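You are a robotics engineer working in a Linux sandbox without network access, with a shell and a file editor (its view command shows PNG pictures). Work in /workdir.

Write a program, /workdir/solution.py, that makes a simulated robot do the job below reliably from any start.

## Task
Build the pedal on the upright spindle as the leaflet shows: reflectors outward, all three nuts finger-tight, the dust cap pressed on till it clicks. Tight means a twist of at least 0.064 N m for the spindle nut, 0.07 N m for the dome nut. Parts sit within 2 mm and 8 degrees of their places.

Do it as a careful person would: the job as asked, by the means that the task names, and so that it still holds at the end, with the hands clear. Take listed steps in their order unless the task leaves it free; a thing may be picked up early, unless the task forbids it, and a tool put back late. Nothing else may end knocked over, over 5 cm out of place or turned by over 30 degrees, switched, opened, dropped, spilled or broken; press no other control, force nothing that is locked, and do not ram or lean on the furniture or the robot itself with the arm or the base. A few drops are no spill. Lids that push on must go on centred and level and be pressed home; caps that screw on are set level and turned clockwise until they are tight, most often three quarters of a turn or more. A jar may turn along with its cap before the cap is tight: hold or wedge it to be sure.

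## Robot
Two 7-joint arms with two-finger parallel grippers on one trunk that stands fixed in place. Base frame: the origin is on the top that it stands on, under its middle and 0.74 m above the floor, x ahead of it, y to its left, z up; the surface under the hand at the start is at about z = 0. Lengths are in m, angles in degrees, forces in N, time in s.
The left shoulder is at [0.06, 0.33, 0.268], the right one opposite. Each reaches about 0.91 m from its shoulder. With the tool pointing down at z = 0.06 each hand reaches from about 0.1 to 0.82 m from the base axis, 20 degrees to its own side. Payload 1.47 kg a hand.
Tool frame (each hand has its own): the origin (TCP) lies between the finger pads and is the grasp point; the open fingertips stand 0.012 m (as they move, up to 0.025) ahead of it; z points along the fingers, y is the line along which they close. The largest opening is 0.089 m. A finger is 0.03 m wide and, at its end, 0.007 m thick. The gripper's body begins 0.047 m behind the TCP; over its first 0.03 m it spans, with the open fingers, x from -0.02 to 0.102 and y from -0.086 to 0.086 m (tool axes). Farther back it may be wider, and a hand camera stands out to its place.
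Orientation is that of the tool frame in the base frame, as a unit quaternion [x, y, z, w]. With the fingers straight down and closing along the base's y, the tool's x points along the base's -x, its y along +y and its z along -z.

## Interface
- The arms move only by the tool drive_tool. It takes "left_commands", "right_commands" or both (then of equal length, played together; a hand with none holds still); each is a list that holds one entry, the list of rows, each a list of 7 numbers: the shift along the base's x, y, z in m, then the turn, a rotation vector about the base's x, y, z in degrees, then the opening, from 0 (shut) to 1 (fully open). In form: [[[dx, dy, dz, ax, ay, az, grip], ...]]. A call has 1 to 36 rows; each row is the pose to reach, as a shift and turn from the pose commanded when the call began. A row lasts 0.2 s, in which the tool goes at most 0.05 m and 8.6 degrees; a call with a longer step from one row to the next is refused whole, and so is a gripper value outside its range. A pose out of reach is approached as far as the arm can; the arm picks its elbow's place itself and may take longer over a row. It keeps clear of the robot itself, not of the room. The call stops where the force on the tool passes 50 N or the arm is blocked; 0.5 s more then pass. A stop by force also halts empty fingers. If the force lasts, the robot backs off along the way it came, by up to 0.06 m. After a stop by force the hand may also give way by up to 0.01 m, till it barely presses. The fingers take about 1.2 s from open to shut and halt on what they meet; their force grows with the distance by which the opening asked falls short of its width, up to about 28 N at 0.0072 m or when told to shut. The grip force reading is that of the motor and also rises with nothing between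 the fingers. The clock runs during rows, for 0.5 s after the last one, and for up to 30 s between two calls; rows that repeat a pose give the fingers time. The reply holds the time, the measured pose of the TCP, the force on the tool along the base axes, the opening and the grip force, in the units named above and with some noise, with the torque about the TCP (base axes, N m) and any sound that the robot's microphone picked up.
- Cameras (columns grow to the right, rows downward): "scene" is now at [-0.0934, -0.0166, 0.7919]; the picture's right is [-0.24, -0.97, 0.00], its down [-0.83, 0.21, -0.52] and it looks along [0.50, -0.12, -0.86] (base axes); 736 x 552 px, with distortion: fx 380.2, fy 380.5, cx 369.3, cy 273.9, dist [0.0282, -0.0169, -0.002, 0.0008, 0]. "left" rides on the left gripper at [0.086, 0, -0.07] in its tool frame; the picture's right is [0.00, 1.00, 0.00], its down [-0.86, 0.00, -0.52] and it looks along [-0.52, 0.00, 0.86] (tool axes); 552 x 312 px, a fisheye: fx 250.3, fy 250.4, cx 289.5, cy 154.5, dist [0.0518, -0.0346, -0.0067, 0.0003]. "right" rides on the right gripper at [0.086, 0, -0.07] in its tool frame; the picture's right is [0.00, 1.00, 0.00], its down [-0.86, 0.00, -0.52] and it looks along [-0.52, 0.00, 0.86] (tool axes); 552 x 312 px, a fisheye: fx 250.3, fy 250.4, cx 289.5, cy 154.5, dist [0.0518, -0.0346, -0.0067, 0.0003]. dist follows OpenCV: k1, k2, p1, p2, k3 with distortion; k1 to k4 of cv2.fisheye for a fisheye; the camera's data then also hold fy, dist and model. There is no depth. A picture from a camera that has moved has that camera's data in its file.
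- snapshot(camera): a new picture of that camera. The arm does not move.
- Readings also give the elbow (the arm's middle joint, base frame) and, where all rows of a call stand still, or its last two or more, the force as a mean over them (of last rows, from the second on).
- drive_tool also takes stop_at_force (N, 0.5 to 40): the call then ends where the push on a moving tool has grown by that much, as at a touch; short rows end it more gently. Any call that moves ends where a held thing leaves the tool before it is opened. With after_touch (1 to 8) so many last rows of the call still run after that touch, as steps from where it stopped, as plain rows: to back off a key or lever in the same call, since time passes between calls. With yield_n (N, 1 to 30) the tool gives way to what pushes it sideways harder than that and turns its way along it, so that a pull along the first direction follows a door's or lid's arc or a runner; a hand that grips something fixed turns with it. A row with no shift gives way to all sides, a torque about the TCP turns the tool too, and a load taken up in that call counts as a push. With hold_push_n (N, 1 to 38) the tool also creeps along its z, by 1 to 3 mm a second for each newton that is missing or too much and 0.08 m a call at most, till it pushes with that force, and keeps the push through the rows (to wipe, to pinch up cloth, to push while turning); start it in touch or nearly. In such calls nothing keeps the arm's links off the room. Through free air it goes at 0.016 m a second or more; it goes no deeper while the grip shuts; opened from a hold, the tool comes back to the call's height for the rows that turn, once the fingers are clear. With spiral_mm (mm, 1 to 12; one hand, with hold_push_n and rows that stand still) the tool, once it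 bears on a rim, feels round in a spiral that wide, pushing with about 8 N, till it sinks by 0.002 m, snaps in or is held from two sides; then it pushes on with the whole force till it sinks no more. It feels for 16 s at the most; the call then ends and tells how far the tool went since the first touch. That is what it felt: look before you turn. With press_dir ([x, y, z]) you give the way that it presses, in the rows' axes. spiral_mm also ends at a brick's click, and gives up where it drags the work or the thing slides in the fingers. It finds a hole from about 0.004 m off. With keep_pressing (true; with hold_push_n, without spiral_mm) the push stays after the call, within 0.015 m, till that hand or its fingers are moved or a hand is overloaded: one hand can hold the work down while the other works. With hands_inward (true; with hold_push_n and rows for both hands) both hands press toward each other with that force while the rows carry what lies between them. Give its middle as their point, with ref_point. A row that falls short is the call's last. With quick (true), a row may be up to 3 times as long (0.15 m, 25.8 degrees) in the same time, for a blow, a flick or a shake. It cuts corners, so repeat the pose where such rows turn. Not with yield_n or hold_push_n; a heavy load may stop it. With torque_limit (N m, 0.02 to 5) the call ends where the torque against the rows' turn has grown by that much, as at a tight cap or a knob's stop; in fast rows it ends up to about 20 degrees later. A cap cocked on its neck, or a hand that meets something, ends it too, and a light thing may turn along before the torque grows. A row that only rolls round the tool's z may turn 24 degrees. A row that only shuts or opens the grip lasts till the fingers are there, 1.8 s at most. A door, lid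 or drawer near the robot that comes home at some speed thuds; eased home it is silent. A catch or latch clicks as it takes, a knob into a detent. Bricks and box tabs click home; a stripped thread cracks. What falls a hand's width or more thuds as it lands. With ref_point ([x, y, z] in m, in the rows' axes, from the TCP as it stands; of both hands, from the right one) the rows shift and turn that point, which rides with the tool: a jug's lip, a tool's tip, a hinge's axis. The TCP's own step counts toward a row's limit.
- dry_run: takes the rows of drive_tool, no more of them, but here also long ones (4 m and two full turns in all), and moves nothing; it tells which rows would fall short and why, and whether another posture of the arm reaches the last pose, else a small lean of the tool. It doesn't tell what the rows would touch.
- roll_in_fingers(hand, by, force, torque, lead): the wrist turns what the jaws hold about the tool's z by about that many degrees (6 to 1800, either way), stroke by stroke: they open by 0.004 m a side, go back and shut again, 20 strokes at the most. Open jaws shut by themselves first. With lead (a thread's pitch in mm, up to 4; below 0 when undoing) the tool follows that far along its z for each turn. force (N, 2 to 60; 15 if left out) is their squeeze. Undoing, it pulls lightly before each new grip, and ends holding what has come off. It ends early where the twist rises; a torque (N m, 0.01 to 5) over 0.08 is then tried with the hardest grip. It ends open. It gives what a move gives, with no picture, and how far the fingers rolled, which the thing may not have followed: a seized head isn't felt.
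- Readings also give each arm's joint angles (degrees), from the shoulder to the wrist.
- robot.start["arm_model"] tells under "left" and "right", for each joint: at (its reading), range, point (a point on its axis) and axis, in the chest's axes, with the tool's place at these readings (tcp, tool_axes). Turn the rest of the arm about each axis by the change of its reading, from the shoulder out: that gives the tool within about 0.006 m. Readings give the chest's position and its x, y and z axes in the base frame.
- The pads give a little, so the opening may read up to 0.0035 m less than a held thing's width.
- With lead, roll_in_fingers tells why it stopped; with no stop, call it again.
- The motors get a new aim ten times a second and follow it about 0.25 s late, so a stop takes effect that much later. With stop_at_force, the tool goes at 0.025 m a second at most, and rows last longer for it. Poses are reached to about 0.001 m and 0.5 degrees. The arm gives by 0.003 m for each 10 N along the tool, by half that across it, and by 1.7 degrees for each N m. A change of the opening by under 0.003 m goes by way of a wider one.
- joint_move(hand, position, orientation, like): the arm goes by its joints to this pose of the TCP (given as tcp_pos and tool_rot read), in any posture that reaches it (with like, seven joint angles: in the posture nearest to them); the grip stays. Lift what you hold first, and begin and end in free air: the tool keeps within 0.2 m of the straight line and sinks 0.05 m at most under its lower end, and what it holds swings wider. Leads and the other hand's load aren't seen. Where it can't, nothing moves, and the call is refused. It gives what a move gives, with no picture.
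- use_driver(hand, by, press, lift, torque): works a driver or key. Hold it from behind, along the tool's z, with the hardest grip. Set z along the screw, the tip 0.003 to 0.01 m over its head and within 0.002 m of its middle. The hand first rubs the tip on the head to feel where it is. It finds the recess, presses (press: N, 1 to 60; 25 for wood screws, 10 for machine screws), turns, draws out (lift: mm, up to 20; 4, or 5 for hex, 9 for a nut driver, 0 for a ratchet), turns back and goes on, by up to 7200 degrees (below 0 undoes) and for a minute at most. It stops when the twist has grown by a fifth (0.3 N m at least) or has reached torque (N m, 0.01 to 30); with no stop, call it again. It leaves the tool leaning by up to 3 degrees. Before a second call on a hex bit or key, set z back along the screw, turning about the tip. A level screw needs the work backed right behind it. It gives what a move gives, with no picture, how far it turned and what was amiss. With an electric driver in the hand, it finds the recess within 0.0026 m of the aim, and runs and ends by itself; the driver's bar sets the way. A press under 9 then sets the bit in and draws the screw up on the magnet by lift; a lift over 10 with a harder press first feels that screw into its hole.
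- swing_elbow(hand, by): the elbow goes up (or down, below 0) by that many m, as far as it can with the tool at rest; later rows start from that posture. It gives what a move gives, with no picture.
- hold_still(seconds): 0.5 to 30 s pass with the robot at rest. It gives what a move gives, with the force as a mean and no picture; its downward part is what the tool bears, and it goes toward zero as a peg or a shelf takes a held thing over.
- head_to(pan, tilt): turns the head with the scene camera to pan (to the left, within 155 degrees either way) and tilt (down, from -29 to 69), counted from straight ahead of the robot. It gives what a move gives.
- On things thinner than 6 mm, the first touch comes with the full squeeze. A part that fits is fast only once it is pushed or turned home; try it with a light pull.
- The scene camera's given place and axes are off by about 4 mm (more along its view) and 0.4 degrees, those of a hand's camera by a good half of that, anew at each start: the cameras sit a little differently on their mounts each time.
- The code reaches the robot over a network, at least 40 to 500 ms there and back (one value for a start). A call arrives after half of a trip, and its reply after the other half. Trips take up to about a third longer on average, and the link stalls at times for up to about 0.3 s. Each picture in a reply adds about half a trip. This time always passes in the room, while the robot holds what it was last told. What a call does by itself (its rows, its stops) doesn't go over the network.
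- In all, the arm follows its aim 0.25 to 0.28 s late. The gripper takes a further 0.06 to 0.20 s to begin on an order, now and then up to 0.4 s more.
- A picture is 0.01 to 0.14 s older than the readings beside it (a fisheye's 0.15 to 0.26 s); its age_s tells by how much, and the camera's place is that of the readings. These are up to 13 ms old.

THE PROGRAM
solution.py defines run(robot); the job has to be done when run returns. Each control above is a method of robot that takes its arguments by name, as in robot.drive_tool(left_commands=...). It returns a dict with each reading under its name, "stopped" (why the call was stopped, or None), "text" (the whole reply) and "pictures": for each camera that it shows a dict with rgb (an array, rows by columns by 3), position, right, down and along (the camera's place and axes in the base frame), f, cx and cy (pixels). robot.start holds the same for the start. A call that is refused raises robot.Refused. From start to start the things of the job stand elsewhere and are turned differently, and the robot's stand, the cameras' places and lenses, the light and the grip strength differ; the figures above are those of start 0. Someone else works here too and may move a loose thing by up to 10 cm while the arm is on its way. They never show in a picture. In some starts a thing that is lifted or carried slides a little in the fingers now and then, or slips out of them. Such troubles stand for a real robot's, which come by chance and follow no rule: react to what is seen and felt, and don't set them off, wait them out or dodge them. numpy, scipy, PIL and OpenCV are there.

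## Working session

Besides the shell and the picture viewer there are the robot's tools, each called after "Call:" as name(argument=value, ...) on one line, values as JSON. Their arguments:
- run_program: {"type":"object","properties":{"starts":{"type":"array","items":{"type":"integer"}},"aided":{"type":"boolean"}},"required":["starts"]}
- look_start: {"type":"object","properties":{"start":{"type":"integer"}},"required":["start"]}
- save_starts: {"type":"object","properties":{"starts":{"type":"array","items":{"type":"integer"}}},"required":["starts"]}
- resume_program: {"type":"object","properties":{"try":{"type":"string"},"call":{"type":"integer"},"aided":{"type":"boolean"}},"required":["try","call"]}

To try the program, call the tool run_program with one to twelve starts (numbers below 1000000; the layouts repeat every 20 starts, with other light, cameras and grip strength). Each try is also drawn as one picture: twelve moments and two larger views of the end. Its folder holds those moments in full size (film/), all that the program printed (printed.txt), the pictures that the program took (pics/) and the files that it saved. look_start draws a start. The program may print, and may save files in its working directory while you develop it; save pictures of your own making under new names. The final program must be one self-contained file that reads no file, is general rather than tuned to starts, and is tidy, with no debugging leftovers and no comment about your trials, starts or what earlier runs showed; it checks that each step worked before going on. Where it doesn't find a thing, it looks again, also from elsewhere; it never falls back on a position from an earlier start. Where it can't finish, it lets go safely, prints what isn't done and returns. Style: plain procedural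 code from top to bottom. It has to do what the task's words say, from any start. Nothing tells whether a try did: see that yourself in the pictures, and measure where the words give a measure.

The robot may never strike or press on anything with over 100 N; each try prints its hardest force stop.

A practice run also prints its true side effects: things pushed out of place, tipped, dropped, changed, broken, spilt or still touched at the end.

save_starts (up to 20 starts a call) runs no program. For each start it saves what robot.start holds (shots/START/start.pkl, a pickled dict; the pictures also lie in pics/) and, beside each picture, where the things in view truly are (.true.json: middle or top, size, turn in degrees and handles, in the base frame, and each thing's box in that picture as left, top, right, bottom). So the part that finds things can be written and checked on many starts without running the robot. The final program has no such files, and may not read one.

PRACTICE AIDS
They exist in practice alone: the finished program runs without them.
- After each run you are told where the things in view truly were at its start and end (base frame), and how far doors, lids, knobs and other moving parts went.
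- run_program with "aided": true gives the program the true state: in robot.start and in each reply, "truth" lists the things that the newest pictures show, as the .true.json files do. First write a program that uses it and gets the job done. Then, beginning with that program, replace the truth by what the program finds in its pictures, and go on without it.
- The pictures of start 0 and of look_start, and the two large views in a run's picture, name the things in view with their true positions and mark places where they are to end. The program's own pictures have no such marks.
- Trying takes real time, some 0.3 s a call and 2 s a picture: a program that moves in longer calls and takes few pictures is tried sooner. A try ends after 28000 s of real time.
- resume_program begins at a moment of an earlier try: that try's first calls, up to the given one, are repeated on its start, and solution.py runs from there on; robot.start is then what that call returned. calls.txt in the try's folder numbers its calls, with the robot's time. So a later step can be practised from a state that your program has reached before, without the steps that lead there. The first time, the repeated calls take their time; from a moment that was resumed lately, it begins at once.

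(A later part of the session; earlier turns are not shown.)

```bash
cd /workdir; cat src/a_motion.py
```

```text
"""Builds the block pedal on its spindle with the right hand and that hand's camera.

Lengths are in mm and angles in degrees; they are converted where the robot is called.
A pose is a 4 x 4 matrix in the base frame.
"""
from contextlib import suppress
from functools import lru_cache
from itertools import islice, product
from types import SimpleNamespace

import cv2
import numpy as np
from scipy import ndimage
from scipy.spatial import ConvexHull
from scipy.spatial.transform import Rotation

FULL_OPENING = 89.0
ROW_SHIFT, ROW_TURN, ROW_ROLL, MAX_ROWS = 45.0, 8.3, 22.0, 36
UP = np.array([0.0, 0.0, 1.0])
FREE_HEIGHT = 300.0

FELL_SHORT = "the hand fell short"

# aim and opening are what the hand was last told; held is the part that it carries.
arm = SimpleNamespace(robot=None, reading=None, aim=None, opening=FULL_OPENING, base=None, held=None, heard="")


class Trouble(Exception):
    """A step did not work."""


class Dropped(Trouble):
    """The held part has left the fingers."""


class Missing(Trouble):
    """A thing is nowhere to be seen."""


# ---------------------------------------------------------------- poses

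def shift(x=0.0, y=0.0, z=0.0):
    pose = np.eye(4)
    pose[:3, 3] = x, y, z
    return pose


def turn(x=0.0, y=0.0, z=0.0):
    """The pose of a rotation vector."""
    pose = np.eye(4)
    pose[:3, :3] = Rotation.from_rotvec([x, y, z], degrees=True).as_matrix()
    return pose


def apply(pose, points):
    return np.asarray(points, float) @ pose[:3, :3].T + pose[:3, 3]


def inverse(pose):
    return np.linalg.inv(pose)


def wrap(angle, period=360.0):
    return (angle + period / 2) % period - period / 2


def bearing(vector):
    return np.degrees(np.arctan2(vector[1], vector[0]))


def heading(angle):
    return np.array([np.cos(np.radians(angle)), np.sin(np.radians(angle)), 0.0])


def turn_between(start, end):
    return Rotation.from_matrix(end[:3, :3] @ start[:3, :3].T).as_rotvec(degrees=True)


def hand_pose(point, yaw, lean=0.0):
    """Fingers down with the camera looking along yaw; a lean points the fingers against that way."""
    return shift(*point) @ turn(z=yaw) @ turn(y=180 + lean)


def hand_yaw(pose):
    return bearing(pose[:3, 1]) - 90


def hand_lean(pose):
    return np.degrees(np.arctan2(-pose[:3, 2] @ heading(hand_yaw(pose)), -pose[2, 2]))


def about(point, move):
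    """The move made about a point instead of the origin."""
    return shift(*point) @ move @ shift(*-np.asarray(point, float))


# ---------------------------------------------------------------- moving the hand

def ask(control, **arguments):
    """Calls one of the robot's controls and notes what the microphone heard."""
    try:
        reply = getattr(arm.robot, control)(**arguments)
    except arm.robot.Refused as why:
        raise Trouble(f"the robot refused a call ({why})") from why
    arm.heard += reply.get("heard") or ""
    return reply


def measured(hand="right"):
    pose = shift(*np.array(arm.reading[hand + "_tcp_pos"]) * 1000)
    pose[:3, :3] = Rotation.from_quat(arm.reading[hand + "_tool_rot"]).as_matrix()
    return pose


def gap():
    return arm.reading["right_opening"] * 1000


def between(start, end, step=ROW_SHIFT, angle=ROW_TURN):
    """Poses along the straight way from start to end."""
    way, spin = end[:3, 3] - start[:3, 3], turn_between(start, end)
    count = int(max(1, np.ceil(np.linalg.norm(way) / step), np.ceil(np.linalg.norm(spin) / angle)))
    poses = []
    for part in np.arange(1, count + 1) / count:
        pose = turn(*spin * part) @ start
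        pose[:3, 3] = start[:3, 3] + way * part
        poses.append(pose)
    return poses


def through(start, poses):
    """The poses, with more between those that are too far apart for one row."""
    return [pose for ends in zip([start] + poses, poses) for pose in between(*ends)]


def rows_for(start, poses, openings):
    """The robot's rows for the poses; their rotation vectors grow on past half a turn."""
    rows, spin = [], np.zeros(3)
    for pose, opening in zip(poses, openings):
        short = turn_between(start, pose)
        long = short * (1 - 360 / max(np.linalg.norm(short), 1e-6))
        spin = long if np.linalg.norm(spin) > 90 and long @ spin > 0 else short
        rows.append([*(pose - start)[:3, 3] / 1000, *spin, np.clip(opening / FULL_OPENING, 0, 1)])
    return np.array(rows).tolist()


def check_grip():
    part = arm.held
    if part and (gap() < max(part.gap - 2.5, 0.4 * part.gap, part.grip.opening + 0.8)
                 or "left the tool" in (arm.reading["stopped"] or "")):
        arm.held = None
        raise Dropped(f"the {part.kind.name} slipped out of the fingers")


def nearest_on(path, pose):
    """The pose, moved onto the nearest point of a path of poses."""
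    points = np.array([step[:3, 3] for step in path])
    ways = np.diff(points, axis=0)
    parts = (((pose[:3, 3] - points[:-1]) * ways).sum(1) / ((ways ** 2).sum(1) + 1e-9)).clip(0, 1)
    misses = points[:-1] + ways * parts[:, None] - pose[:3, 3]
    miss = min(misses, key=np.linalg.norm)
    return shift(*miss) @ pose if np.linalg.norm(miss) < 2.5 else pose


def drive(poses, openings=None, **options):
    """Plays the poses, one a row; returns why it stopped, or None."""
    openings = [arm.opening] * len(poses) if openings is None else openings
    first = 0
    while first < len(poses):
        last = first + 1
        while (last < min(len(poses), first + MAX_ROWS)
               and np.linalg.norm(turn_between(arm.aim, poses[last])) < 170):
            last += 1
        path = [arm.aim] + poses[first:last]
        rows = rows_for(arm.aim, path[1:], openings[first:last])
        arm.reading = ask("drive_tool", right_commands=[rows], **options)
        arm.aim, arm.opening, first = path[-1], openings[last - 1], last
        now, stop = measured(), arm.reading["stopped"]
        miss = now[:3, 3] - arm.aim[:3, 3]
        if "hold_push_n" in options:
            arm.aim = shift(z=miss[2]) @ arm.aim if not stop else now
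        elif stop:
            arm.aim = nearest_on(path, now)
        elif np.linalg.norm(miss) > 6 or np.linalg.norm(turn_between(now, arm.aim)) > 3:
            arm.aim, stop = now, FELL_SHORT
        elif not options and np.linalg.norm((path[-1] - path[0])[:3, 3]) > 5:
            # The joints move in small steps, so a small miss tells only a little about where the aim truly is.
            trust = np.where(np.abs(miss) > 1.8, 0.8, 0.2)
            arm.aim = shift(*trust * miss) @ turn(*0.3 * turn_between(arm.aim, now)) @ arm.aim
        check_grip()
        if stop:
            return stop
    return None


def go(pose, step=ROW_SHIFT, **options):
    """Straight to the pose, through what should be free air."""
    stop = drive(between(arm.aim, pose, step), **options)
    if stop:
        raise Trouble(stop)


def rise(height, step=ROW_SHIFT):
    go(shift(z=height) @ arm.aim, step)


def set_opening(opening):
    return drive([arm.aim], [opening])


def settle(goal, point, tolerance):
    """Goes to the goal and nudges the aim until a point of the tool frame is truly over or under its place there."""
    go(goal, 20)
    for _ in range(12):
        miss = (apply(goal, point) - apply(measured(), point)) * [1, 1, 0]
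        if np.linalg.norm(miss) < tolerance:
            break
        go(shift(*0.7 * miss) @ arm.aim)


def feel_down(depth, force=4.0, step=4.0):
    """Lowers the hand by at most that depth; tells whether it touched something."""
    return drive(between(arm.aim, shift(z=-depth) @ arm.aim, step), stop_at_force=force) is not None


def press(force, rows):
    """Pushes down with that force, as far as it goes."""
    drive([arm.aim] * rows, hold_push_n=force, press_dir=[0, 0, -1])


def ease_off(height):
    """Rises after a push, which leaves the aim deeper than the hand."""
    drive([shift(z=z) @ arm.aim for z in [*np.arange(1.5, min(height, 9), 1.5), *np.arange(9, height, 10), height]])


def unwind():
    """Takes the hand far from everything, where the arm goes into its usual posture by its joints; returns the way back."""
    low, outward = arm.aim, bearing(arm.aim[:3, 3] - arm.base)
    above = shift(z=max(0.0, FREE_HEIGHT - low[2, 3])) @ low
    go(above)
    go(shift(*arm.base + 330 * heading(outward) + 400 * UP - low[:3, 3]) @ low)
    usual = [outward, -15, 0, 120, 0, 70, arm.reading["right_joint angles"][6]]
    with suppress(Trouble):
        arm.reading = ask("joint_move", hand="right", position=(arm.aim[:3, 3] / 1000).tolist(),
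                          orientation=Rotation.from_matrix(arm.aim[:3, :3]).as_quat().tolist(), like=list(map(float, usual)))
    return [above, low]


def tidy_posture():
    """Brings the elbow back over the arm and unwinds the shoulder; both stray as the hand moves about."""
    elbow = np.array(arm.reading["right_elbow"]) * 1000 - arm.base
    if abs(arm.reading["right_joint angles"][2]) > 80:
        for pose in unwind():
            go(pose)
    elif abs(elbow @ heading(bearing(arm.aim[:3, 3] - arm.base) + 90)) > 120:
        with suppress(Trouble):
            arm.reading = ask("swing_elbow", hand="right", by=0.3)


def straighten_up():
    """Gets the arm out of a posture from which it finds no way on."""
    unwind()
    go(hand_pose(arm.aim[:3, 3], hand_yaw(arm.aim)))
    unwind()


def wrist_roll_at(pose):
    """The last joint's reading to be expected there, within half a turn of its middle."""
    now = measured()
    swing = wrap(bearing(pose[:3, 3] - arm.base) - bearing(now[:3, 3] - arm.base))
    return wrap(arm.reading["right_joint angles"][6] + swing - hand_yaw(pose) + hand_yaw(now))


def way_across(start, end, other_way=False):
    """Poses from start to end that keep off the arm's own base and within the wrist's range.

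    Near the ends of that range, the wrist may get there by turning the other way round.
    """
    ends = [pose[:3, 3] - arm.base for pose in (start, end)]
    swing = wrap(bearing(ends[1]) - bearing(ends[0]))
    roll = wrist_roll_at(end)
    spin = swing - roll + wrist_roll_at(start) + other_way * np.copysign(360, roll)
    leans = hand_lean(start), hand_lean(end)
    radii = [np.hypot(*point[:2]) for point in ends]
    length = np.linalg.norm([np.radians(swing) * max(radii), radii[1] - radii[0], ends[1][2] - ends[0][2]])
    count = int(max(1, np.ceil(length / 40), np.ceil(np.hypot(spin, leans[1] - leans[0]) / 8)))
    poses = []
    for part in np.arange(1, count) / count:
        point = heading(bearing(ends[0]) + swing * part) * (radii[0] + (radii[1] - radii[0]) * part)
        point[2] = ends[0][2] + (ends[1][2] - ends[0][2]) * part
        poses.append(hand_pose(arm.base + point, hand_yaw(start) + spin * part,
                               leans[0] + (leans[1] - leans[0]) * part))
    return through(start, poses + [end])
```

```bash
cd /workdir; cat src/e_room.py
```

```text
# ---------------------------------------------------------------- what is in the way

MAP_LOW, MAP_HIGH = np.array([-100, -900]), np.array([800, 500])
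MAP_SIZE = ((MAP_HIGH - MAP_LOW) / MAP_STEP).astype(int)
MARGINS = (0, 2, 4, 6, 10, 14)


def cells(points):
    """The height maps' cells under the points, as an index."""
    return tuple(np.round((points[..., :2] - MAP_LOW) / MAP_STEP).astype(int).clip(0, MAP_SIZE - 1).T)


def widened(heights, margin):
    size = 2 * int(margin / MAP_STEP) + 1
    return cv2.dilate(heights, cv2.getStructuringElement(cv2.MORPH_ELLIPSE, (size, size)))


def known_things(without=None):
    return ([(STAND, room.stand)] + [(LEAFLET, pose) for pose in room.leaflets] + built_things()
            + [(shape, pose) for shape, pose, owner in room.holders if owner is not without]
            + [(part.kind.shape, part.pose) for part in room.parts if part is not without])


def heights_of(things):
    """A map of how high the things stand over each cell."""
    heights = np.zeros(MAP_SIZE, np.float32)
    for shape, pose in things:
        rows, columns = cells(apply(pose, shape.corners))
        low, high = np.array([rows.min(), columns.min()]).clip(1) - 1, np.minimum([rows.max() + 2, columns.max() + 2], MAP_SIZE)
        spots = plane(MAP_LOW + low * MAP_STEP, MAP_LOW + high * MAP_STEP, MAP_STEP, 0)
        window = heights[low[0]:high[0], low[1]:high[1]]
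        for planes in solids_at(shape, pose):
            slope = np.where(np.abs(planes[:, 2]) < 1e-6, 1e-6, planes[:, 2])
            crossing = -(spots @ planes[:, :3].T + planes[:, 3] - np.hypot(planes[:, 0], planes[:, 1])) / slope
            top, bottom = crossing[..., slope > 0].min(-1), crossing[..., slope < 0].max(-1)
            np.maximum(window, np.where(top >= bottom, top, 0), out=window)
    return heights


def map_boards(views):
    """The boards are of a warmer wood than the table. Other kits' are thicker, and the wide ones hold tall, thin things."""
    colour, _ = colour_map(views, MAP_LOW, MAP_HIGH, BOARD_TOP - 1)
    warm = cv2.morphologyEx(np.uint8(colour[..., 1] > 0.12), cv2.MORPH_OPEN, np.ones((7, 7), np.uint8))
    heights = np.zeros(MAP_SIZE, np.float32)
    for outline in cv2.findContours(warm, cv2.RETR_EXTERNAL, cv2.CHAIN_APPROX_SIMPLE)[0]:
        board = cv2.fillConvexPoly(np.zeros_like(warm), cv2.convexHull(outline), 1)
        inside = cv2.distanceTransform(board, cv2.DIST_L2, 3) * MAP_STEP
        if any(board[cells(pose[:3, 3])] for _, pose, _ in room.holders):
            np.maximum(heights, BOARD_TOP * board, out=heights)
        elif inside.max() > 15:
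            np.maximum(heights, np.minimum(25 * board + 4 * inside * (inside.max() > 62), 130), out=heights)
    return heights


def map_clutter(views):
    """How high unknown things may stand: up to where no view sees the wood through them, with little overhang."""
    evidence = []
    for view in views:
        known = np.zeros(view.open_sight.shape, np.uint8)
        for shape, pose in known_things():
            pixels = project(view, apply(pose, shape.edges[:, 0]))
            if sample(view.open_sight, pixels).any():
                cv2.fillConvexPoly(known, cv2.convexHull(np.round(pixels).astype(np.int32)), 1)
        telling = view.open_sight * (1 - cv2.dilate(known, np.ones((5, 5), np.uint8)))
        evidence.append(np.stack([telling, telling * ~is_wood(view.colour)], -1))
    spots = np.float32(plane(MAP_LOW, MAP_HIGH, 2 * MAP_STEP, 0))
    heights = np.zeros(spots.shape[:2], np.float32)
    maybe = footing = np.ones(heights.shape, bool)
    for z in range(4, 200, 8):
        points = spots[maybe] + np.float32(UP * z)
        telling, against = sum(sample(image, project(view, points)) for view, image in zip(views, evidence)).T
        heights[maybe] = np.where((telling > 1.5) & (against > 0.85 * telling), z + 6, heights[maybe])
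        if z == 28:
            footing = widened(heights, 8) > 0
        if z >= 28:
            maybe = footing & (widened(heights, 4) > z - 30)
    return np.kron(heights, np.ones((2, 2), np.float32))


def load_points(opening):
    """Points all over the hand and what it holds, in the tool frame."""
    points = hand_points(round(opening))
    if arm.held:
        points = np.vstack([points, apply(arm.held.in_hand, arm.held.kind.shape.edges[:, 0])])
    return points


def obstacles(without=None):
    """Height maps of the known and of the unknown things, widened by each of the margins."""
    known = np.maximum(room.boards, heights_of(known_things(without)))
    return [[widened(heights, margin) for margin in MARGINS] for heights in (known, room.clutter)]


def clearances(maps, points):
    """By how many of the margins the points clear the known and the unknown things; 0 where they meet them."""
    under = cells(points)
    return [sum(bool(np.all(points[:, 2] > heights[under] + 0.4)) for heights in stack) for stack in maps]


def lift_needed(maps, pose, opening):
    points = apply(pose, load_points(opening))
    under = cells(points)
    return max(0.0, np.max(np.maximum(maps[0][-1][under], maps[1][-1][under]) + (20 if arm.held else 12) - points[:, 2]))


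def hover(maps, pose, opening):
    """The pose, raised till the hand is well clear of everything."""
    return shift(z=lift_needed(maps, pose, opening)) @ pose


def route(maps, goal, other_way=False, straighten=False):
    """Up, across at a height that clears everything, and down to the goal; a load rises only as its way asks.

    The hand may straighten for the way across.
    """
    height = (min if arm.held else max)(arm.aim[2, 3], goal[2, 3])
    start, end = (shift(z=height - pose[2, 3]) @ pose for pose in (arm.aim, goal))
    first, last = (hand_pose(pose[:3, 3], hand_yaw(pose)) if straighten else pose for pose in (start, end))
    across = way_across(first, last, other_way)
    across = [start] + (through(start, [first, *across, end]) if straighten else across)
    needs = [lift_needed(maps, pose, grip_gap()) for pose in across]
    lifts = np.maximum.accumulate(ndimage.maximum_filter1d(needs, 5 if arm.held else 2 * len(needs)))
    return through(arm.aim, [shift(z=lift) @ pose for lift, pose in zip(lifts, across)] + [goal])


def grip_gap():
    return gap() if arm.held else arm.opening


def route_choices(goal):
    """The kinds of route worth trying; there are several near the wrist's limits or where the hand leans far."""
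    near_limit = abs(wrist_roll_at(goal)) > 125
    leaning = max(abs(hand_lean(pose)) for pose in (arm.aim, goal)) > 25
    return list(product(range(1 + near_limit), range(1 + leaning)))


def proven_route(maps, goal):
    """A route to the goal that the arm can follow, or None."""
    for choice in route_choices(goal):
        poses = route(maps, goal, *choice)
        some = poses[::-int(np.ceil(len(poses) / MAX_ROWS))][::-1]
        reply = ask("dry_run", right_commands=[rows_for(arm.aim, some, [arm.opening] * len(some))])
        if "right hand would fall short" not in reply:
            return poses
    return None


def follow(poses):
    """Drives along a route, and tidies the posture before the hand sinks; returns why it stopped, or None."""
    sinks = 1 + max(range(len(poses)), key=lambda k: (round(poses[k][2, 3]), k))
    stop = drive(poses[:sinks])
    if not stop:
        tidy_posture()
    return stop or drive(poses[sinks:])


def travel(goal):
    maps = obstacles()
    doubtful = len(route_choices(goal)) > 1
    stop = follow(doubtful and proven_route(maps, goal) or route(maps, goal))
    if stop == FELL_SHORT:
        tidy_posture()
        stop = follow(proven_route(maps, goal) or route(maps, goal))
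    if stop:
        raise Trouble(stop)


def is_alike(pose, other):
    return np.linalg.norm(pose[:3, 3] - other[:3, 3]) < 16 and np.linalg.norm(turn_between(pose, other)) < 10


def limit_cost(pose):
    """Grows near the ends of the wrist's range, and where the arm would have to fold up against its own base."""
    from_base = np.hypot(*(apply(pose, [-22, 0, -150]) - arm.base)[:2])
    return max(0.0, abs(wrist_roll_at(pose)) - 150) / 6 + max(0.0, 180 - 0.18 * pose[2, 3] - from_base) / 3


def wrist_cost(pose):
    """Grows with the wrist's way to the pose, and steeply near the ends of its range."""
    return abs(wrist_roll_at(pose) - arm.reading["right_joint angles"][6]) / 180 + limit_cost(pose)


# ---------------------------------------------------------------- looking round

SURVEY = [(400, -150, -15), (400, 50, 0), (220, 50, 0), (230, -130, 0), (240, -150, 180), (240, 50, 180), (420, 50, 180),
          (420, -150, 180), (420, -350, 180), (280, -340, 180), (250, -550, 180), (420, -550, 180), (400, -350, 30),
          (400, -550, 10), (230, -550, 0)]
SECOND_SURVEY = [(330, -450, 90), (480, -250, 90), (330, -250, -90), (480, -50, -90), (330, -50, 90), (180, -50, -90),
                 (330, 130, -90), (480, 130, 0), (180, -480, 90), (480, -450, -90)]
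SEARCH_LOW, SEARCH_HIGH = np.array([-30, -700]), np.array([600, 220])
KIT_REACH = 370.0


def views_from_above(places):
    """Views from a height that clears everything on the table."""
    views = []
    for x, y, yaw in places:
        rise(max(0.0, FREE_HEIGHT - arm.aim[2, 3]))
        drive(way_across(arm.aim, hand_pose([x, y, FREE_HEIGHT], yaw)))
        views.append(look())
    return views


def views_round_stand():
    """Near views from all sides, with the hand leaning to and fro."""
    views = []
    first = bearing(room.stand[:3, 3] - arm.base) + 30
    for k in range(6):
        yaw = first + 60 * k
        point = room.stand[:3, 3] + UP * (175, 210)[k % 2] + heading(yaw + 90) * (30, -30, 0)[k % 3]
        lean = (-12, 18)[k % 2]
        travel(hover(obstacles(), hand_pose(point + heading(yaw) * 1.5 * lean, yaw, lean), arm.opening))
        views.append(look())
    return views


def survey():
    """Finds the stand, calibrates the camera on it, and maps the parts and all else on the table."""
    room.boards = room.clutter = np.zeros(MAP_SIZE, np.float32)
    views = views_from_above(SURVEY)
    learn_table_colour(views)
    room.first_views = list(views)
    room.stand = find_stand(views, SEARCH_LOW, SEARCH_HIGH)
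    if room.stand is None:
        views += views_from_above(SECOND_SURVEY)
        room.stand = find_stand(views, SEARCH_LOW, SEARCH_HIGH)
    if room.stand is None:
        raise Missing("the stand with the spindle was not found")
    room.leaflets = find_leaflets(views, np.array([100, -1100]), np.array([800, 700]))
    views += views_round_stand()
    room.pedal = room.stand = calibrate(views, room.stand)
    find_parts(views, SEARCH_LOW, SEARCH_HIGH, KINDS.values())
    for part in room.parts:
        if part.rest.holder and abs(part.pose[2, 3] - part.rest.holder) < 1:
            room.holders.append((HOLDERS.get(part.kind.name, PEG), shift(z=-part.pose[2, 3]) @ part.pose, part))
    room.boards, room.clutter = map_boards(views), map_clutter(views)


def views_of(point, count, height):
    """Views of a point from several sides, with the hand at least that height over it."""
    maps = obstacles()
    hiding = [planes for shape, pose in known_things() if distance_to(solids_at(shape, pose), np.array([point]))[0] > 4
              for planes in solids_at(shape, pose)]
    options = []
    for yaw, (back, lean) in product(range(0, 360, 20), ((0, 0), (35, 0), (-30, 15), (40, -15))):
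        pose = hover(maps, hand_pose(point + UP * height - heading(yaw) * back, yaw, lean), grip_gap())
        hidden = hidden_by(hiding, np.array([point]), apply(pose, [86, 0, -70]))[0]
        options.append(((pose[2, 3] - point[2]) / 50 + 4 * hidden + abs(back) / 70, pose))
    views = []
    for _ in range(count + 14):
        if len(views) == count or not options:
            break
        pose = options.pop(int(np.argmin([cost + wrist_cost(pose) for cost, pose in options])))[1]
        if proven_route(maps, pose):
            travel(pose)
            views.append(look())
        near = 55 if views and is_alike(views[-1].tool, pose) else 5
        options = [(cost + (abs(wrap(hand_yaw(other) - hand_yaw(pose))) < near) * (5 if near > 5 else 0.5), other)
                   for cost, other in options]
    if not views:
        straighten_up()
        raise Trouble("the hand finds no place to look from")
    return views


def round_stand(reach):
    """Marks the spots of the searched area within that reach of the spindle."""
    return np.linalg.norm(plane(SEARCH_LOW, SEARCH_HIGH, MAP_STEP, 0) - room.stand[:3, 3], axis=-1) < reach


def is_still_there(part, views, changed):
    """Whether the views show the part where it was; less is asked where nothing seems to have changed."""
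    middle = middle_of(part)
    cell = ((middle[:2] - SEARCH_LOW) / MAP_STEP).astype(int).clip(0, np.array(changed.shape) - 1)
    match = edge_match(nearest_views(views, middle, 7), part.kind.shape, part.pose)[0] / part.kind.usual_match
    return match > (0.6 if changed[tuple(cell)] else 0.3) * min(part.match, 1)


def take_stock():
    """Finds the loose parts anew after they may have moved, first of all where something has changed."""
    set_opening(FULL_OPENING)
    views = views_from_above(SURVEY)
    changed = changes_between(views, room.first_views, SEARCH_LOW, SEARCH_HIGH)
    room.parts = [part for part in room.parts if is_still_there(part, views, changed)]
    for within in (changed, round_stand(KIT_REACH)):
        find_parts(views, SEARCH_LOW, SEARCH_HIGH, KINDS.values(), within)
    room.clutter = map_clutter(views)


def search(sort, around):
    """Looks for a missing part near a place, then over the whole table from two sets of places; returns it."""
    before = list(room.parts)
    for attempt in range(around is None, 3):
        if attempt == 0:
            find_parts(views_of(np.array([*around[:2], 10.0]), 5, 190), around[:2] - 150, around[:2] + 150, [sort])
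        elif attempt == 1:
            take_stock()
        else:
            find_parts(views_from_above(SECOND_SURVEY), SEARCH_LOW, SEARCH_HIGH, [sort], round_stand(KIT_REACH + 100))
        for part in room.parts:
            if part.kind is sort and not any(part is old for old in before):
                return part
    raise Missing(f"no {sort.name} was found")


def is_on_table(sort):
    """Whether all parts of that sort that aren't built lie on the table."""
    if count_missing(sort):
        take_stock()
        for part in [part for part in room.parts if part.kind is sort and part.match < SURE]:
            if not look_closely(part):
                forget(part)
    return not count_missing(sort)
```

```bash
cd /workdir; cat src/f_hand.py
```

```text
# ---------------------------------------------------------------- picking up and putting down

FINGER_ROOM = 9.0


def grips_for(part, holds, heights=None):
    """The grips that the holds allow, raised where the fingertips would meet the ground or the map of heights."""
    ground = part.pose @ inverse(part.rest.pose)
    floor = min(ground[2, 3], BOARD_TOP)
    for way in holds:
        tip = tip_length(way.width)
        for yaw, lean, offset in product(way.yaws, way.leans, way.offsets):
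            pose = ground @ turn(z=yaw) @ hand_pose([way.ahead, 0, way.height], 0, lean) @ shift(-offset, 0, way.depth - tip)
            if heights is None:
                short = max(0.0, floor + 0.8 - apply(pose, [(-16, 0, tip), (16, 0, tip)])[:, 2].min())
            else:
                points = apply(pose, hand_points(round(way.width + FINGER_ROOM)))
                short = max(0.0, np.max(heights[cells(points)] + 0.8 - points[:, 2]))
            if short < way.give:
                yield SimpleNamespace(pose=shift(z=short) @ pose, width=way.width, opening=way.opening, tip=way.tip,
                                      on_ground=short > 0 or way.opening > 0,
                                      point=np.array([offset, 0, tip - way.depth]), then=[],
                                      cost=abs(lean - way.leans[0]) * way.fuss + abs(offset - way.offsets[0]) / 30
                                      + 10 * abs(pose[2, 1]) + short / way.depth + 8 * (way.opening > 0))


def safest(maps, options, opening, least):
    """Of the options, each with a pose, a cost and the poses that follow, the best one that is clear and within reach."""
    ranked = []
    for option in options:
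        known, unknown = clearances(maps, apply(option.pose, load_points(opening(option))))
        if known >= least and unknown >= least - 1:
            cost = option.cost + wrist_cost(option.pose) + sum(map(limit_cost, option.then)) - known - 0.7 * unknown
            ranked.append((cost, len(ranked), option))
    refused, everything = [], obstacles()
    for _, _, option in sorted(ranked):
        poses = [option.pose, *option.then]
        if len(refused) < 20 and not any(is_alike(pose, other) for pose in poses for other in refused):
            beyond = next((pose for pose in poses if not proven_route(everything, pose)), None)
            if beyond is None:
                return option
            refused.append(beyond)
    return None


def best_grip(part, holds, least, failed, place=None):
    """The safest grip that hasn't failed; given a place, only one with which the part can be brought there."""
    maps = obstacles(without=part)
    options = [grip for grip in grips_for(part, holds, maps[0][0] if least == 1 else None)
               if not any(is_alike(grip.pose, pose) for pose in failed)]
    if place is not None and part.rest is part.kind.rests[0]:
        for grip in options:
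            grip.then = [place @ inverse(part.pose) @ grip.pose]
    return safest(maps, options, lambda grip: grip.width + FINGER_ROOM, least)


def roomy_grips(maps, part, pose, holds):
    """The hand's poses for grips that would have ample room if the part lay at the pose."""
    for grip in grips_for(SimpleNamespace(pose=pose, rest=part.rest), holds):
        if min(clearances(maps, apply(grip.pose, hand_points(round(grip.width + FINGER_ROOM))))) > 2:
            yield grip.pose


def forget(part):
    room.parts = [other for other in room.parts if other is not part]


def look_closely(part):
    """Measures how the part rests from near views; returns the views, or None if it isn't there any more."""
    middle = middle_of(part)
    top = apply(part.pose, part.kind.shape.corners)[:, 2].max()
    angle = bearing((part.pose @ inverse(part.rest.pose))[:3, 0])
    views = []
    for height in (60, 25):
        views += views_of(np.array([*middle[:2], top - 1]), 3, height)
        best, *others = sorted((examine(views, part.kind, way, middle[:2], angle, 4) for way in part.kind.rests),
                               key=lambda seen: -seen.match * (1.1 if seen.rest is part.kind.rests[0] else 1))
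        if best.match < 0.4 or all(other.match < 0.8 * best.match for other in others):
            break
    under, known = cells(apply(best.pose, part.kind.shape.corners)), obstacles(without=part)[0]
    on_uneven_ground = known[3][under].max() > known[0][under].min() + 2
    on_holder = best.pose[2, 3] > 15 + best.rest.pose[2, 3] and best.match > SURE
    if not on_holder and (on_uneven_ground or best.match < (0.9 if size_of(part.kind) > 50 else 0.55)):
        best = max([best, *examine_freely(views, part.kind, middle[:2])], key=lambda seen: seen.match)
    if best.match < 0.55:
        room.mistakes.append(part)
        return None
    part.rest, part.pose, part.match = best.rest, best.pose, best.match
    room.clutter = np.where(widened(heights_of([(part.kind.shape, part.pose)]), 6) > 0, np.float32(0), room.clutter)
    return views


def pick(part, grip, views):
    """Takes the part and lifts it clear."""
    set_opening(grip.width + FINGER_ROOM)
    travel(hover(obstacles(), grip.pose, arm.opening))
    view = look()
    seen = refit(views + [view], part.kind.shape, part.pose, reaches=(2.5, 1.5, 1.2),
                 lean=2 if part.kind.shape is REFLECTOR else 0.01)
    if edge_match([view], part.kind.shape, seen)[0] < 0.25 * part.kind.usual_match:
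        raise Trouble(f"the {part.kind.name} is not where it was")
    goal, part.pose = (seen @ inverse(part.pose) if part.rest.period else shift(*(seen - part.pose)[:3, 3])) @ grip.pose, seen
    go(shift(z=arm.aim[2, 3] - goal[2, 3]) @ goal)
    if feel_down(arm.aim[2, 3] - goal[2, 3] - 2.5, 5, 5):
        rise(40)
        raise Trouble(f"a finger met something beside the {part.kind.name}")
    settle(shift(z=1.5 * grip.on_ground) @ goal, grip.point, 0.6)
    on_ground = grip.on_ground and feel_down(5, 2, 0.5)
    closing = shift(z=0.5 * (on_ground and not grip.opening)) @ arm.aim
    empty = drive([closing] * 4, [arm.opening] + [grip.opening] * 3)
    if empty or not max(grip.width - 4, grip.opening + 0.8) < gap() < grip.width + 2.5:
        set_opening(grip.width + FINGER_ROOM)
        rise(40)
        raise Trouble(f"the fingers missed the {part.kind.name}")
    drift = inverse(measured()) @ goal
    along, _, down = apply(drift, grip.point) - grip.point
    pitch = turn_between(np.eye(4), drift)[1]
    part.in_hand = shift(along, 0, down) @ about(grip.point, turn(y=pitch)) @ inverse(goal) @ part.pose
    part.grip, part.gap, arm.held = grip, gap(), part
    forget(part)
    rise(12, 4)
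    go(hover(obstacles(), arm.aim, gap()))
    see_held(look())


def see_held(view):
    """Measures how the held part sits in the fingers; a large change is put down to a slide along them."""
    part = arm.held
    shape, point = part.kind.shape, part.grip.point

    def fitted(held, spreads):
        pose = fit([view], shape, lambda x, y, z, *spin: view.tool @ shift(x, y, z) @ about(point, turn(*spin)) @ held,
                   spreads, (2.5, 1.5, 1.2))
        return edge_match([view], shape, pose)[0], pose

    match, pose = fitted(part.in_hand, [0.15, 0.15, 0.15, 0.2, 0.3, 0.5])
    pitches = np.arange(-15, 16, 1.5) if height_of(part.kind) > 30 else [0]
    tilted = [view.tool @ about(point, turn(y=pitch)) @ part.in_hand for pitch in pitches]
    rough = best_match([view], shape, tilted, -np.outer(np.arange(-2, min(22, height_of(part.kind) + 1), 0.5), UP))[1]
    slid_match, slid = fitted(inverse(view.tool) @ rough, [0.5, 0.3, 1, 0.3, 1, 0.5])
    if slid_match > 1.2 * match + 0.05:
        match, pose = slid_match, slid
    if match > 0.15:
        part.in_hand = inverse(view.tool) @ pose
    return match


def let_go():
    arm.held = None
    set_opening(gap() + FINGER_ROOM)


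def free_spots(maps):
    """Spots of bare table with much room round them, well within reach and away from the spindle."""
    room_round = ndimage.distance_transform_edt(np.maximum(maps[0][0], maps[1][0]) < 1) * MAP_STEP
    spots = plane(MAP_LOW, MAP_HIGH, MAP_STEP, 0)
    reach = np.linalg.norm(spots - arm.base, axis=-1)
    fair = ((reach > 190) & (reach < 520) & (spots[..., 0] > 130) & (spots[..., 0] < 480) & (spots[..., 1] > -560)
            & (spots[..., 1] < 90) & (np.linalg.norm(spots - room.stand[:3, 3], axis=-1) > 100))
    return [(size, spots[tuple(cell)]) for size, cell, _ in peaks([np.minimum(room_round, 90) * fair], 15, 12, 14)]


def put_down(tip=0.0):
    """Sets the held part on a free spot as it lay, or stood up by changing the hand's lean by tip.

    Where it can, it chooses a spot and turn at which the part can be gripped properly.
    """
    maps, part = obstacles(), arm.held
    middle = apply(part.in_hand, part.kind.shape.corners.mean(0))
    options = []
    for (size, spot), yaw in product(free_spots(maps), range(0, 360, 30)):
        pose = turn(z=yaw) @ part.rest.pose @ inverse(part.in_hand) @ turn(y=tip)
        lowest = apply(pose, load_points(gap()))[:, 2].min()
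        pose = shift(*(spot - apply(pose, middle))[:2], 4 - lowest) @ pose
        resting = shift(z=-4) @ pose @ part.in_hand
        then = [] if tip else list(islice(roomy_grips(maps, part, resting, part.rest.holds), 1))
        options.append(SimpleNamespace(pose=pose, then=then, cost=-size / 20))
    place = (safest(maps, [option for option in options if option.then], lambda option: gap() + FINGER_ROOM, 2)
             or safest(maps, [option for option in options if not option.then], lambda option: gap() + FINGER_ROOM, 1))
    if place is None:
        raise Trouble("there is no free spot on the table")
    travel(hover(maps, place.pose, gap()))
    see_held(look())
    lowest = apply(arm.aim, load_points(gap()))[:, 2].min()
    if not feel_down(lowest - 4, 4, 3):
        feel_down(10, 2.5, 0.6)
    part.pose = measured() @ part.in_hand
    let_go()
    room.parts.append(part)
    go(hover(obstacles(), arm.aim, arm.opening), 15)
    if tip:
        part.rest, part.pose = part.kind.rests[0], shift(*part.pose[:2, 3]) @ turn(z=bearing(part.pose[:3, 1]) - 90)


def drag(part):
    """Presses the shut fingertips on a part that can't be gripped, and draws it toward where it can."""
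    maps = obstacles(without=part)
    corners = apply(part.pose, part.kind.shape.corners)
    top = np.array([*middle_of(part)[:2], corners[:, 2].max() + 1])
    underside = top + (apply(part.pose, part.kind.shape.edges[:, 0]) - top) * [0.55, 0.55, 0]
    underside[:, 2] = corners[:, 2].min() + 2
    touches = [hand_pose(top, yaw, lean) @ shift(15 * (lean > 0), 0, -tip_length(0))
               for yaw, lean in product(ALL_ROUND, (0, 20, 40))]
    touches = [pose for pose in touches if clearances(maps, apply(pose, hand_points(0)))[0]]
    options = []
    for angle, length in product(ALL_ROUND, (20, 45, 80)):
        moves = [shift(*heading(angle) * reach) for reach in range(length, 0, -5)]
        if clearances(maps, np.vstack([apply(move, underside) for move in moves]))[0]:
            grips = roomy_grips(maps, part, moves[0] @ part.pose, part.rest.spare_holds + part.rest.holds)
            cost = length / 30 if next(grips, None) is not None else 12 - length / 30
            for pose in touches:
                least = min(min(clearances(maps, apply(move @ pose, hand_points(0)))) for move in moves[::4])
                options += [SimpleNamespace(pose=pose, then=[moves[0] @ pose], move=moves[0],
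                                            cost=cost + hand_lean(pose) / 12 - least)] * (least > 0)
    best = safest(maps, options, lambda option: 0, 1)
    if best is None:
        raise Trouble(f"the hand can't get at the {part.kind.name}")
    set_opening(0)
    travel(hover(obstacles(), best.pose, 0))
    feel_down(arm.aim[2, 3] - best.pose[2, 3] + np.ptp(corners[:, 2]), 3, 1.5)
    start = measured()
    drive([arm.aim] * 3 + between(arm.aim, best.move @ arm.aim, 3), hold_push_n=3, press_dir=[0, 0, -1])
    part.pose = shift(*(measured() - start)[:2, 3]) @ part.pose
    ease_off(max(10.0, lift_needed(obstacles(), arm.aim, 0)))
    set_opening(FULL_OPENING)


def choose_grip(part, wanted, failed, offset, place):
    """A grip or None, and whether it is one for fitting the part; the others stand it up or move it to a free spot."""
    holds = [way for way in part.rest.holds if wanted or way.tip]
    if offset and part.rest is part.kind.rests[0]:
        holds = [SimpleNamespace(**{**vars(way), "offsets": (offset,)}) for way in holds]
    for least in (2, 1):
        grip = best_grip(part, holds, least, failed, place)
        if grip:
            return grip, not grip.tip
        grip = best_grip(part, part.rest.spare_holds, least, failed)
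        if grip:
            return grip, False
    return None, False


def confirm(part):
    """Looks closely at a part, and for it again if it has gone; returns it and the near views."""
    for _ in range(4):
        views = look_closely(part)
        if views:
            return part, views
        forget(part)
        part = search(part.kind, middle_of(part))
    raise Missing(f"no {part.kind.name} was found")


def handle(part, wanted, offset=0, place=None):
    """Brings a part into the hand, ready for fitting, if it is wanted, or else onto a free spot."""
    failed = []
    for _ in range(10):
        part, views = confirm(part)
        if not wanted and not is_in_the_way(part):
            return part
        grip, ready = choose_grip(part, wanted, failed, offset, place)
        if grip is None:
            drag(part)
            continue
        try:
            pick(part, grip, views)
        except Dropped:
            raise
        except Trouble as why:
            print(f"Trying again: {why}.")
            failed.append(grip.pose)
            continue
        if ready:
            return part
        put_down(grip.tip)
    raise Trouble(f"the {part.kind.name} could not be picked up")


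def fetch(sort, offset=0, place=None):
    part = next((part for part in room.parts if part.kind is sort), None) or search(sort, None)
    return handle(part, True, offset, place)


def free_hand():
    """After a trouble: lifts the hand clear, and sets down what it holds."""
    try:
        if arm.held is None:
            let_go()
        go(hover(obstacles(), arm.aim, gap()), 5, stop_at_force=15)
        if arm.held:
            put_down()
    except Trouble:
        let_go()
        ease_off(max(5.0, lift_needed(obstacles(), arm.aim, arm.opening)))


def is_in_the_way(part):
    """Whether the part lies where the pedal or the hand at work on it would meet it or shut it in."""
    corners = apply(part.pose, part.kind.shape.corners) - room.stand[:3, 3]
    reach = 40 if part.kind.shape is BARREL else 62 if corners[:, 2].max() > 30 else 52
    return np.hypot(corners[:, 0], corners[:, 1]).min() < reach and not any(owner is part for *_, owner in room.holders)


def clear_round_spindle():
    for part in list(filter(is_in_the_way, room.parts)):
        handle(part, False)
```

```bash
cd /workdir; cat dev/show.sh; cat dev/log.py; ls runs/037_start13; tail -40 runs/037_start13/printed.txt | cut -c1-260
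```

```text
#!/bin/bash
# show.sh run_start from to
awk -v a=${2:-0} -v b=${3:-99999} '($1+0>=a && $1+0<=b) || $1+0==0' /workdir/runs/$1/log.txt | grep -v "> *{} *{'stops so far': '[^']*'} " | sed -e "s/{'stops so far': '[^']*'}//" -e 's/  */ /g' -e 's/\[ /[/g' -e "s/{'stop_at_force': \([0-9.]*\)}/f\1/" -e 's/true-bel/tb/' -e 's/ force b* *z/ z/' | cut -c1-${4:-190}


# ======================================================== DEV LOGGING
import pickle, time, copy, traceback, os
np.set_printoptions(linewidth=220, suppress=True, precision=1)
D = SimpleNamespace(stack=[], n=0, truth=[], t0=time.time(), tone=0, cap=3600)
TN={'end plate':'pedal end plate','barrel':'pedal barrel','tread':'rubber tread','reflector':'amber reflector','washer':'brass washer'}
_print=print
LOG=open('log.txt','w')
def P(*a): _print('%6.1f'%arm.reading['time_s'], ' '*len(D.stack), *a, file=LOG, flush=True)
def print(*a): P('PRINT',*a); _print('%.0f'%arm.reading['time_s'],*a,flush=True)
def tru(name, near):
    c=[t for t in D.truth if t['name']==TN.get(name,name)]
    if not c: return ''
    t=min(c,key=lambda t:np.linalg.norm(np.array(t['centre'])*1000-near))
    return 'true-bel %s yaw %s tilt %s'%(np.round(np.array(t['centre'])*1000-near,1),t['yaw'],t['tilt'])
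def mid(shape,pose): return apply(pose,(shape.corners.min(0)+shape.corners.max(0))/2)
def heldinfo():
    h=arm.held
    if not h: return ''
    p=measured()@h.in_hand
    return 'foot %s %s'%(p[:3,3],tru(h.kind.name,mid(h.kind.shape,p)))
class Spy:
    def __init__(s,r): s.r=r; s.start=r.start; s.Refused=r.Refused
    def __getattr__(s,n):
        def f(**k):
            if time.time()-D.t0>D.cap: raise SystemError('dev time cap')
            r=getattr(s.r,n)(**k)
            if r.get('truth'): D.truth=r['truth']
            if n=='snapshot': D.pic=r['pictures']['right']
            elif n=='dry_run':
                if 'right hand would fall short' in r: P('   dry:',r['right hand would fall short'][:130])
            else:
                extra={a:b for a,b in r.items() if not a.startswith(('left','right','chest','head','text','time','truth','pict','stopped','arm_model','stops'))}
                opts={a:b for a,b in k.items() if not a.endswith('commands') and a not in('hand','press_dir')}
                if r['stopped'] or extra or 'hold_push_n' in k or n!='drive_tool' or getattr(D,'verbose',0):
                    old=arm.reading; before=measured()[:3,3]; arm.reading=r
                    P('  >',n if n!='drive_tool' else '',opts,(r['stopped'] or '').replace('(right hand): the force on the tool changed','force').replace('stopped in ','')[:(13 if 'force on the tool changed' in (r['stopped'] or '') else 90)],extra or '','z %.1f'%measured()[2,3],'side',(measured()[:3,3]-before)[:2],'F',r['right_ft_force'],'T',r['right_wrist_torque'],'gap %.1f'%gap(),heldinfo())
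                    arm.reading=old
            return r
        return f
def plain(p): return dict(kind=p.kind.name,rest=[r is getattr(p,'rest',p.kind.rests[0]) for r in p.kind.rests].index(True),**{k:getattr(p,k) for k in('pose','seat','in_hand','gap') if hasattr(p,k)},point=p.grip.point if hasattr(p,'grip') else None)
def wrapf(name,after=None,show=True):
    f=globals()[name]
    def g(*a,**k):
        if show: P(name,*[x for x in a if isinstance(x,(str,int,float))])
        D.stack.append(name)
        try: r=f(*a,**k)
        except Trouble as e: P('TROUBLE',e) if not getattr(e,'said',0) else 0; e.said=1; raise
        finally: D.stack.pop()
        if after: after(r,*a,**k)
        return r
    g.__name__=name
    globals()[name]=g
def after_look(v):
    pickle.dump(dict(pic=D.pic,tool=v.tool,gap=v.opening,stack=list(D.stack),mount=camera.mount,offset=camera.offset,level=0.0,table=camera.table_colour,truth=D.truth,time=arm.reading['time_s'],
        held=plain(arm.held) if arm.held else None,parts=[plain(p) for p in room.parts],built=[plain(p) for p in room.built],stand=room.stand,pedal=room.pedal,leaflets=room.leaflets,holders=[(o.kind.name,p) for s,p,o in room.holders]),open('view%03d.pkl'%D.n,'wb'))
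    D.n+=1
wrapf('look',after_look,False)
def restno(p): return ['','L','L2'][[r is p.rest for r in p.kind.rests].index(True)]
def after_survey(r):
    P('mount',camera.mount[:3,3],'offset',camera.offset,'stand',room.stand[:3,3],'yaw %.1f'%bearing(room.stand[:3,0]),'leaflets',len(room.leaflets),'real %d cpu %d'%(time.time()-D.t0,time.process_time()))
    P('; '.join('%s %d %d %.2f %s'%(p.kind.name,*middle_of(p)[:2],p.match,restno(p)) for p in room.parts))
    pickle.dump((room.boards,room.clutter),open('maps%03d.pkl'%D.n,'wb'))
wrapf('survey',after_survey)
wrapf('take_stock',after_survey)
_drive=drive
def drive(poses,openings=None,**k):
    was=arm.opening; r=_drive(poses,openings,**k)
    if openings and openings[-1]==0 and was>0 and 'pick' in D.stack: P('  shut gap %.1f'%gap(),'z %.1f'%measured()[2,3],r or '',arm.reading['right_gripper_force'])
    return r
wrapf('look_closely',lambda r,p:P(' close',p.kind.name,'views',D.n-(len(r) if r else 3),'n',len(r or ()),'NOT THERE' if not r else '',middle_of(p),'yaw %.0f'%bearing(p.pose[:3,0]),restno(p),'tilt %.0f'%np.degrees(np.arccos(min(1,(p.pose@inverse(p.rest.pose))[2,2]))),'match %.2f'%p.match,tru(p.kind.name,middle_of(p))),False)
wrapf('best_grip',lambda g,*a:P(' grip',None if g is None else 'yaw %.0f lean %.0f point %s roll %.0f clear %s'%(hand_yaw(g.pose),hand_lean(g.pose),g.point,wrist_roll_at(g.pose),clearances(obstacles(a[0]),apply(g.pose,load_points(g.width+FINGER_ROOM))))),False)
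wrapf('pick',lambda r,*a:P(' picked gap %.1f'%gap(),'lean',turn_between(a[0].rest.pose,turn(z=-bearing((a[0].pose@inverse(a[0].rest.pose))[:3,0]))@a[0].pose)[:2],heldinfo()),False)
_ts=tone_shown
def tone_shown(*a): D.tone=_ts(*a); return D.tone
wrapf('see_seat',lambda r,p,count=2:P(' seat view',D.n-count,p.kind.name,'THERE' if r else 'ABSENT','pedal %.1f'%bearing(room.pedal[:3,0]),apply(room.pedal,[0,0,119])[:2]-room.stand[:2,3],'match %.2f tone %.2f raised %.1f turned %.1f off'%(getattr(p,'match',0),D.tone,p.raised,getattr(p,'turned',0)),(inverse(room.pedal@p.seat)@p.pose)[:2,3],tru(p.kind.name,mid(p.kind.shape,p.pose))),False)
_sh=see_held
def see_held(v):
    old=arm.held.in_hand; m=_sh(v); new=arm.held.in_hand
    P('  held view',D.n-1,'%.2f'%m,'d',new[:3,3]-old[:3,3],'rot',turn_between(old,new),heldinfo()); return m
wrapf('find_way_in',lambda r,p,*a,**k:P(' in',foot_of_held()-p,heldinfo()),False)
wrapf('slide_down',lambda r,*a,**k:P(' slid',heldinfo()),False)
wrapf('push_down',lambda r,*a:P(' pushed %.1f'%r))
for n in ('search','put_down','drag','square_pedal','turn_by','shake_barrel','free_hand','clear_round_spindle'): wrapf(n)
for n in [n for n in globals() if n.startswith(('fit_','mend_'))]: wrapf(n)
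STEPS=[(a,c,globals()[f.__name__],globals()[m.__name__]) for a,c,f,m in STEPS]
_drive2=drive
def drive(poses,openings=None,**k):
    r=_drive2(poses,openings,**k)
    if 'torque_limit' in k:
        D.strokes=getattr(D,'strokes',0)+1
        if r or D.strokes%8==0:
            T=arm.reading['right_wrist_torque'];F=arm.reading['right_ft_force']; g=gap(); axis=apply(measured(),[0,0,20])
            if D.truth: look()
            P('  stroke',D.strokes,'F',F,'T',T,'gap %.1f'%g,tru('dome nut',axis),'| barrel',tru('barrel',apply(room.pedal,[0,0,77.7])))
    return r
_run=run
def run(robot):
    try: _run(Spy(robot))
    except Exception: print(traceback.format_exc()[-900:])
    print('END real %d cpu %d'%(time.time()-D.t0,time.process_time()))
calls.txt
film
film.png
log.txt
maps021.pkl
pics
printed.txt
solution.py
view000.pkl
view001.pkl
view002.pkl
view003.pkl
view004.pkl
view005.pkl
view006.pkl
view007.pkl
view008.pkl
view009.pkl
view010.pkl
view011.pkl
view012.pkl
view013.pkl
view014.pkl
view015.pkl
view016.pkl
view017.pkl
view018.pkl
view019.pkl
view020.pkl
view021.pkl
view022.pkl
view023.pkl
view024.pkl
view025.pkl
view026.pkl
view027.pkl
view028.pkl
view029.pkl
view030.pkl
view031.pkl
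view032.pkl
view033.pkl
view034.pkl
view035.pkl
view036.pkl
view037.pkl
view038.pkl
view039.pkl
view040.pkl
view041.pkl
view042.pkl
view043.pkl
view044.pkl
view045.pkl
view046.pkl
view047.pkl
view048.pkl
view049.pkl
view050.pkl
view051.pkl
view052.pkl
view053.pkl
view054.pkl
view055.pkl
view056.pkl
view057.pkl
view058.pkl
view059.pkl
view060.pkl
view061.pkl
view062.pkl
view063.pkl
view064.pkl
view065.pkl
view066.pkl
view067.pkl
view068.pkl
490 Trying again: the spindle nut slipped out of the fingers.
496 Not done: spindle nut, tread, tread, reflector, reflector, end plate, dome nut, dome nut, dust cap, because the hand fell short.
499 END real 283 cpu 18
```

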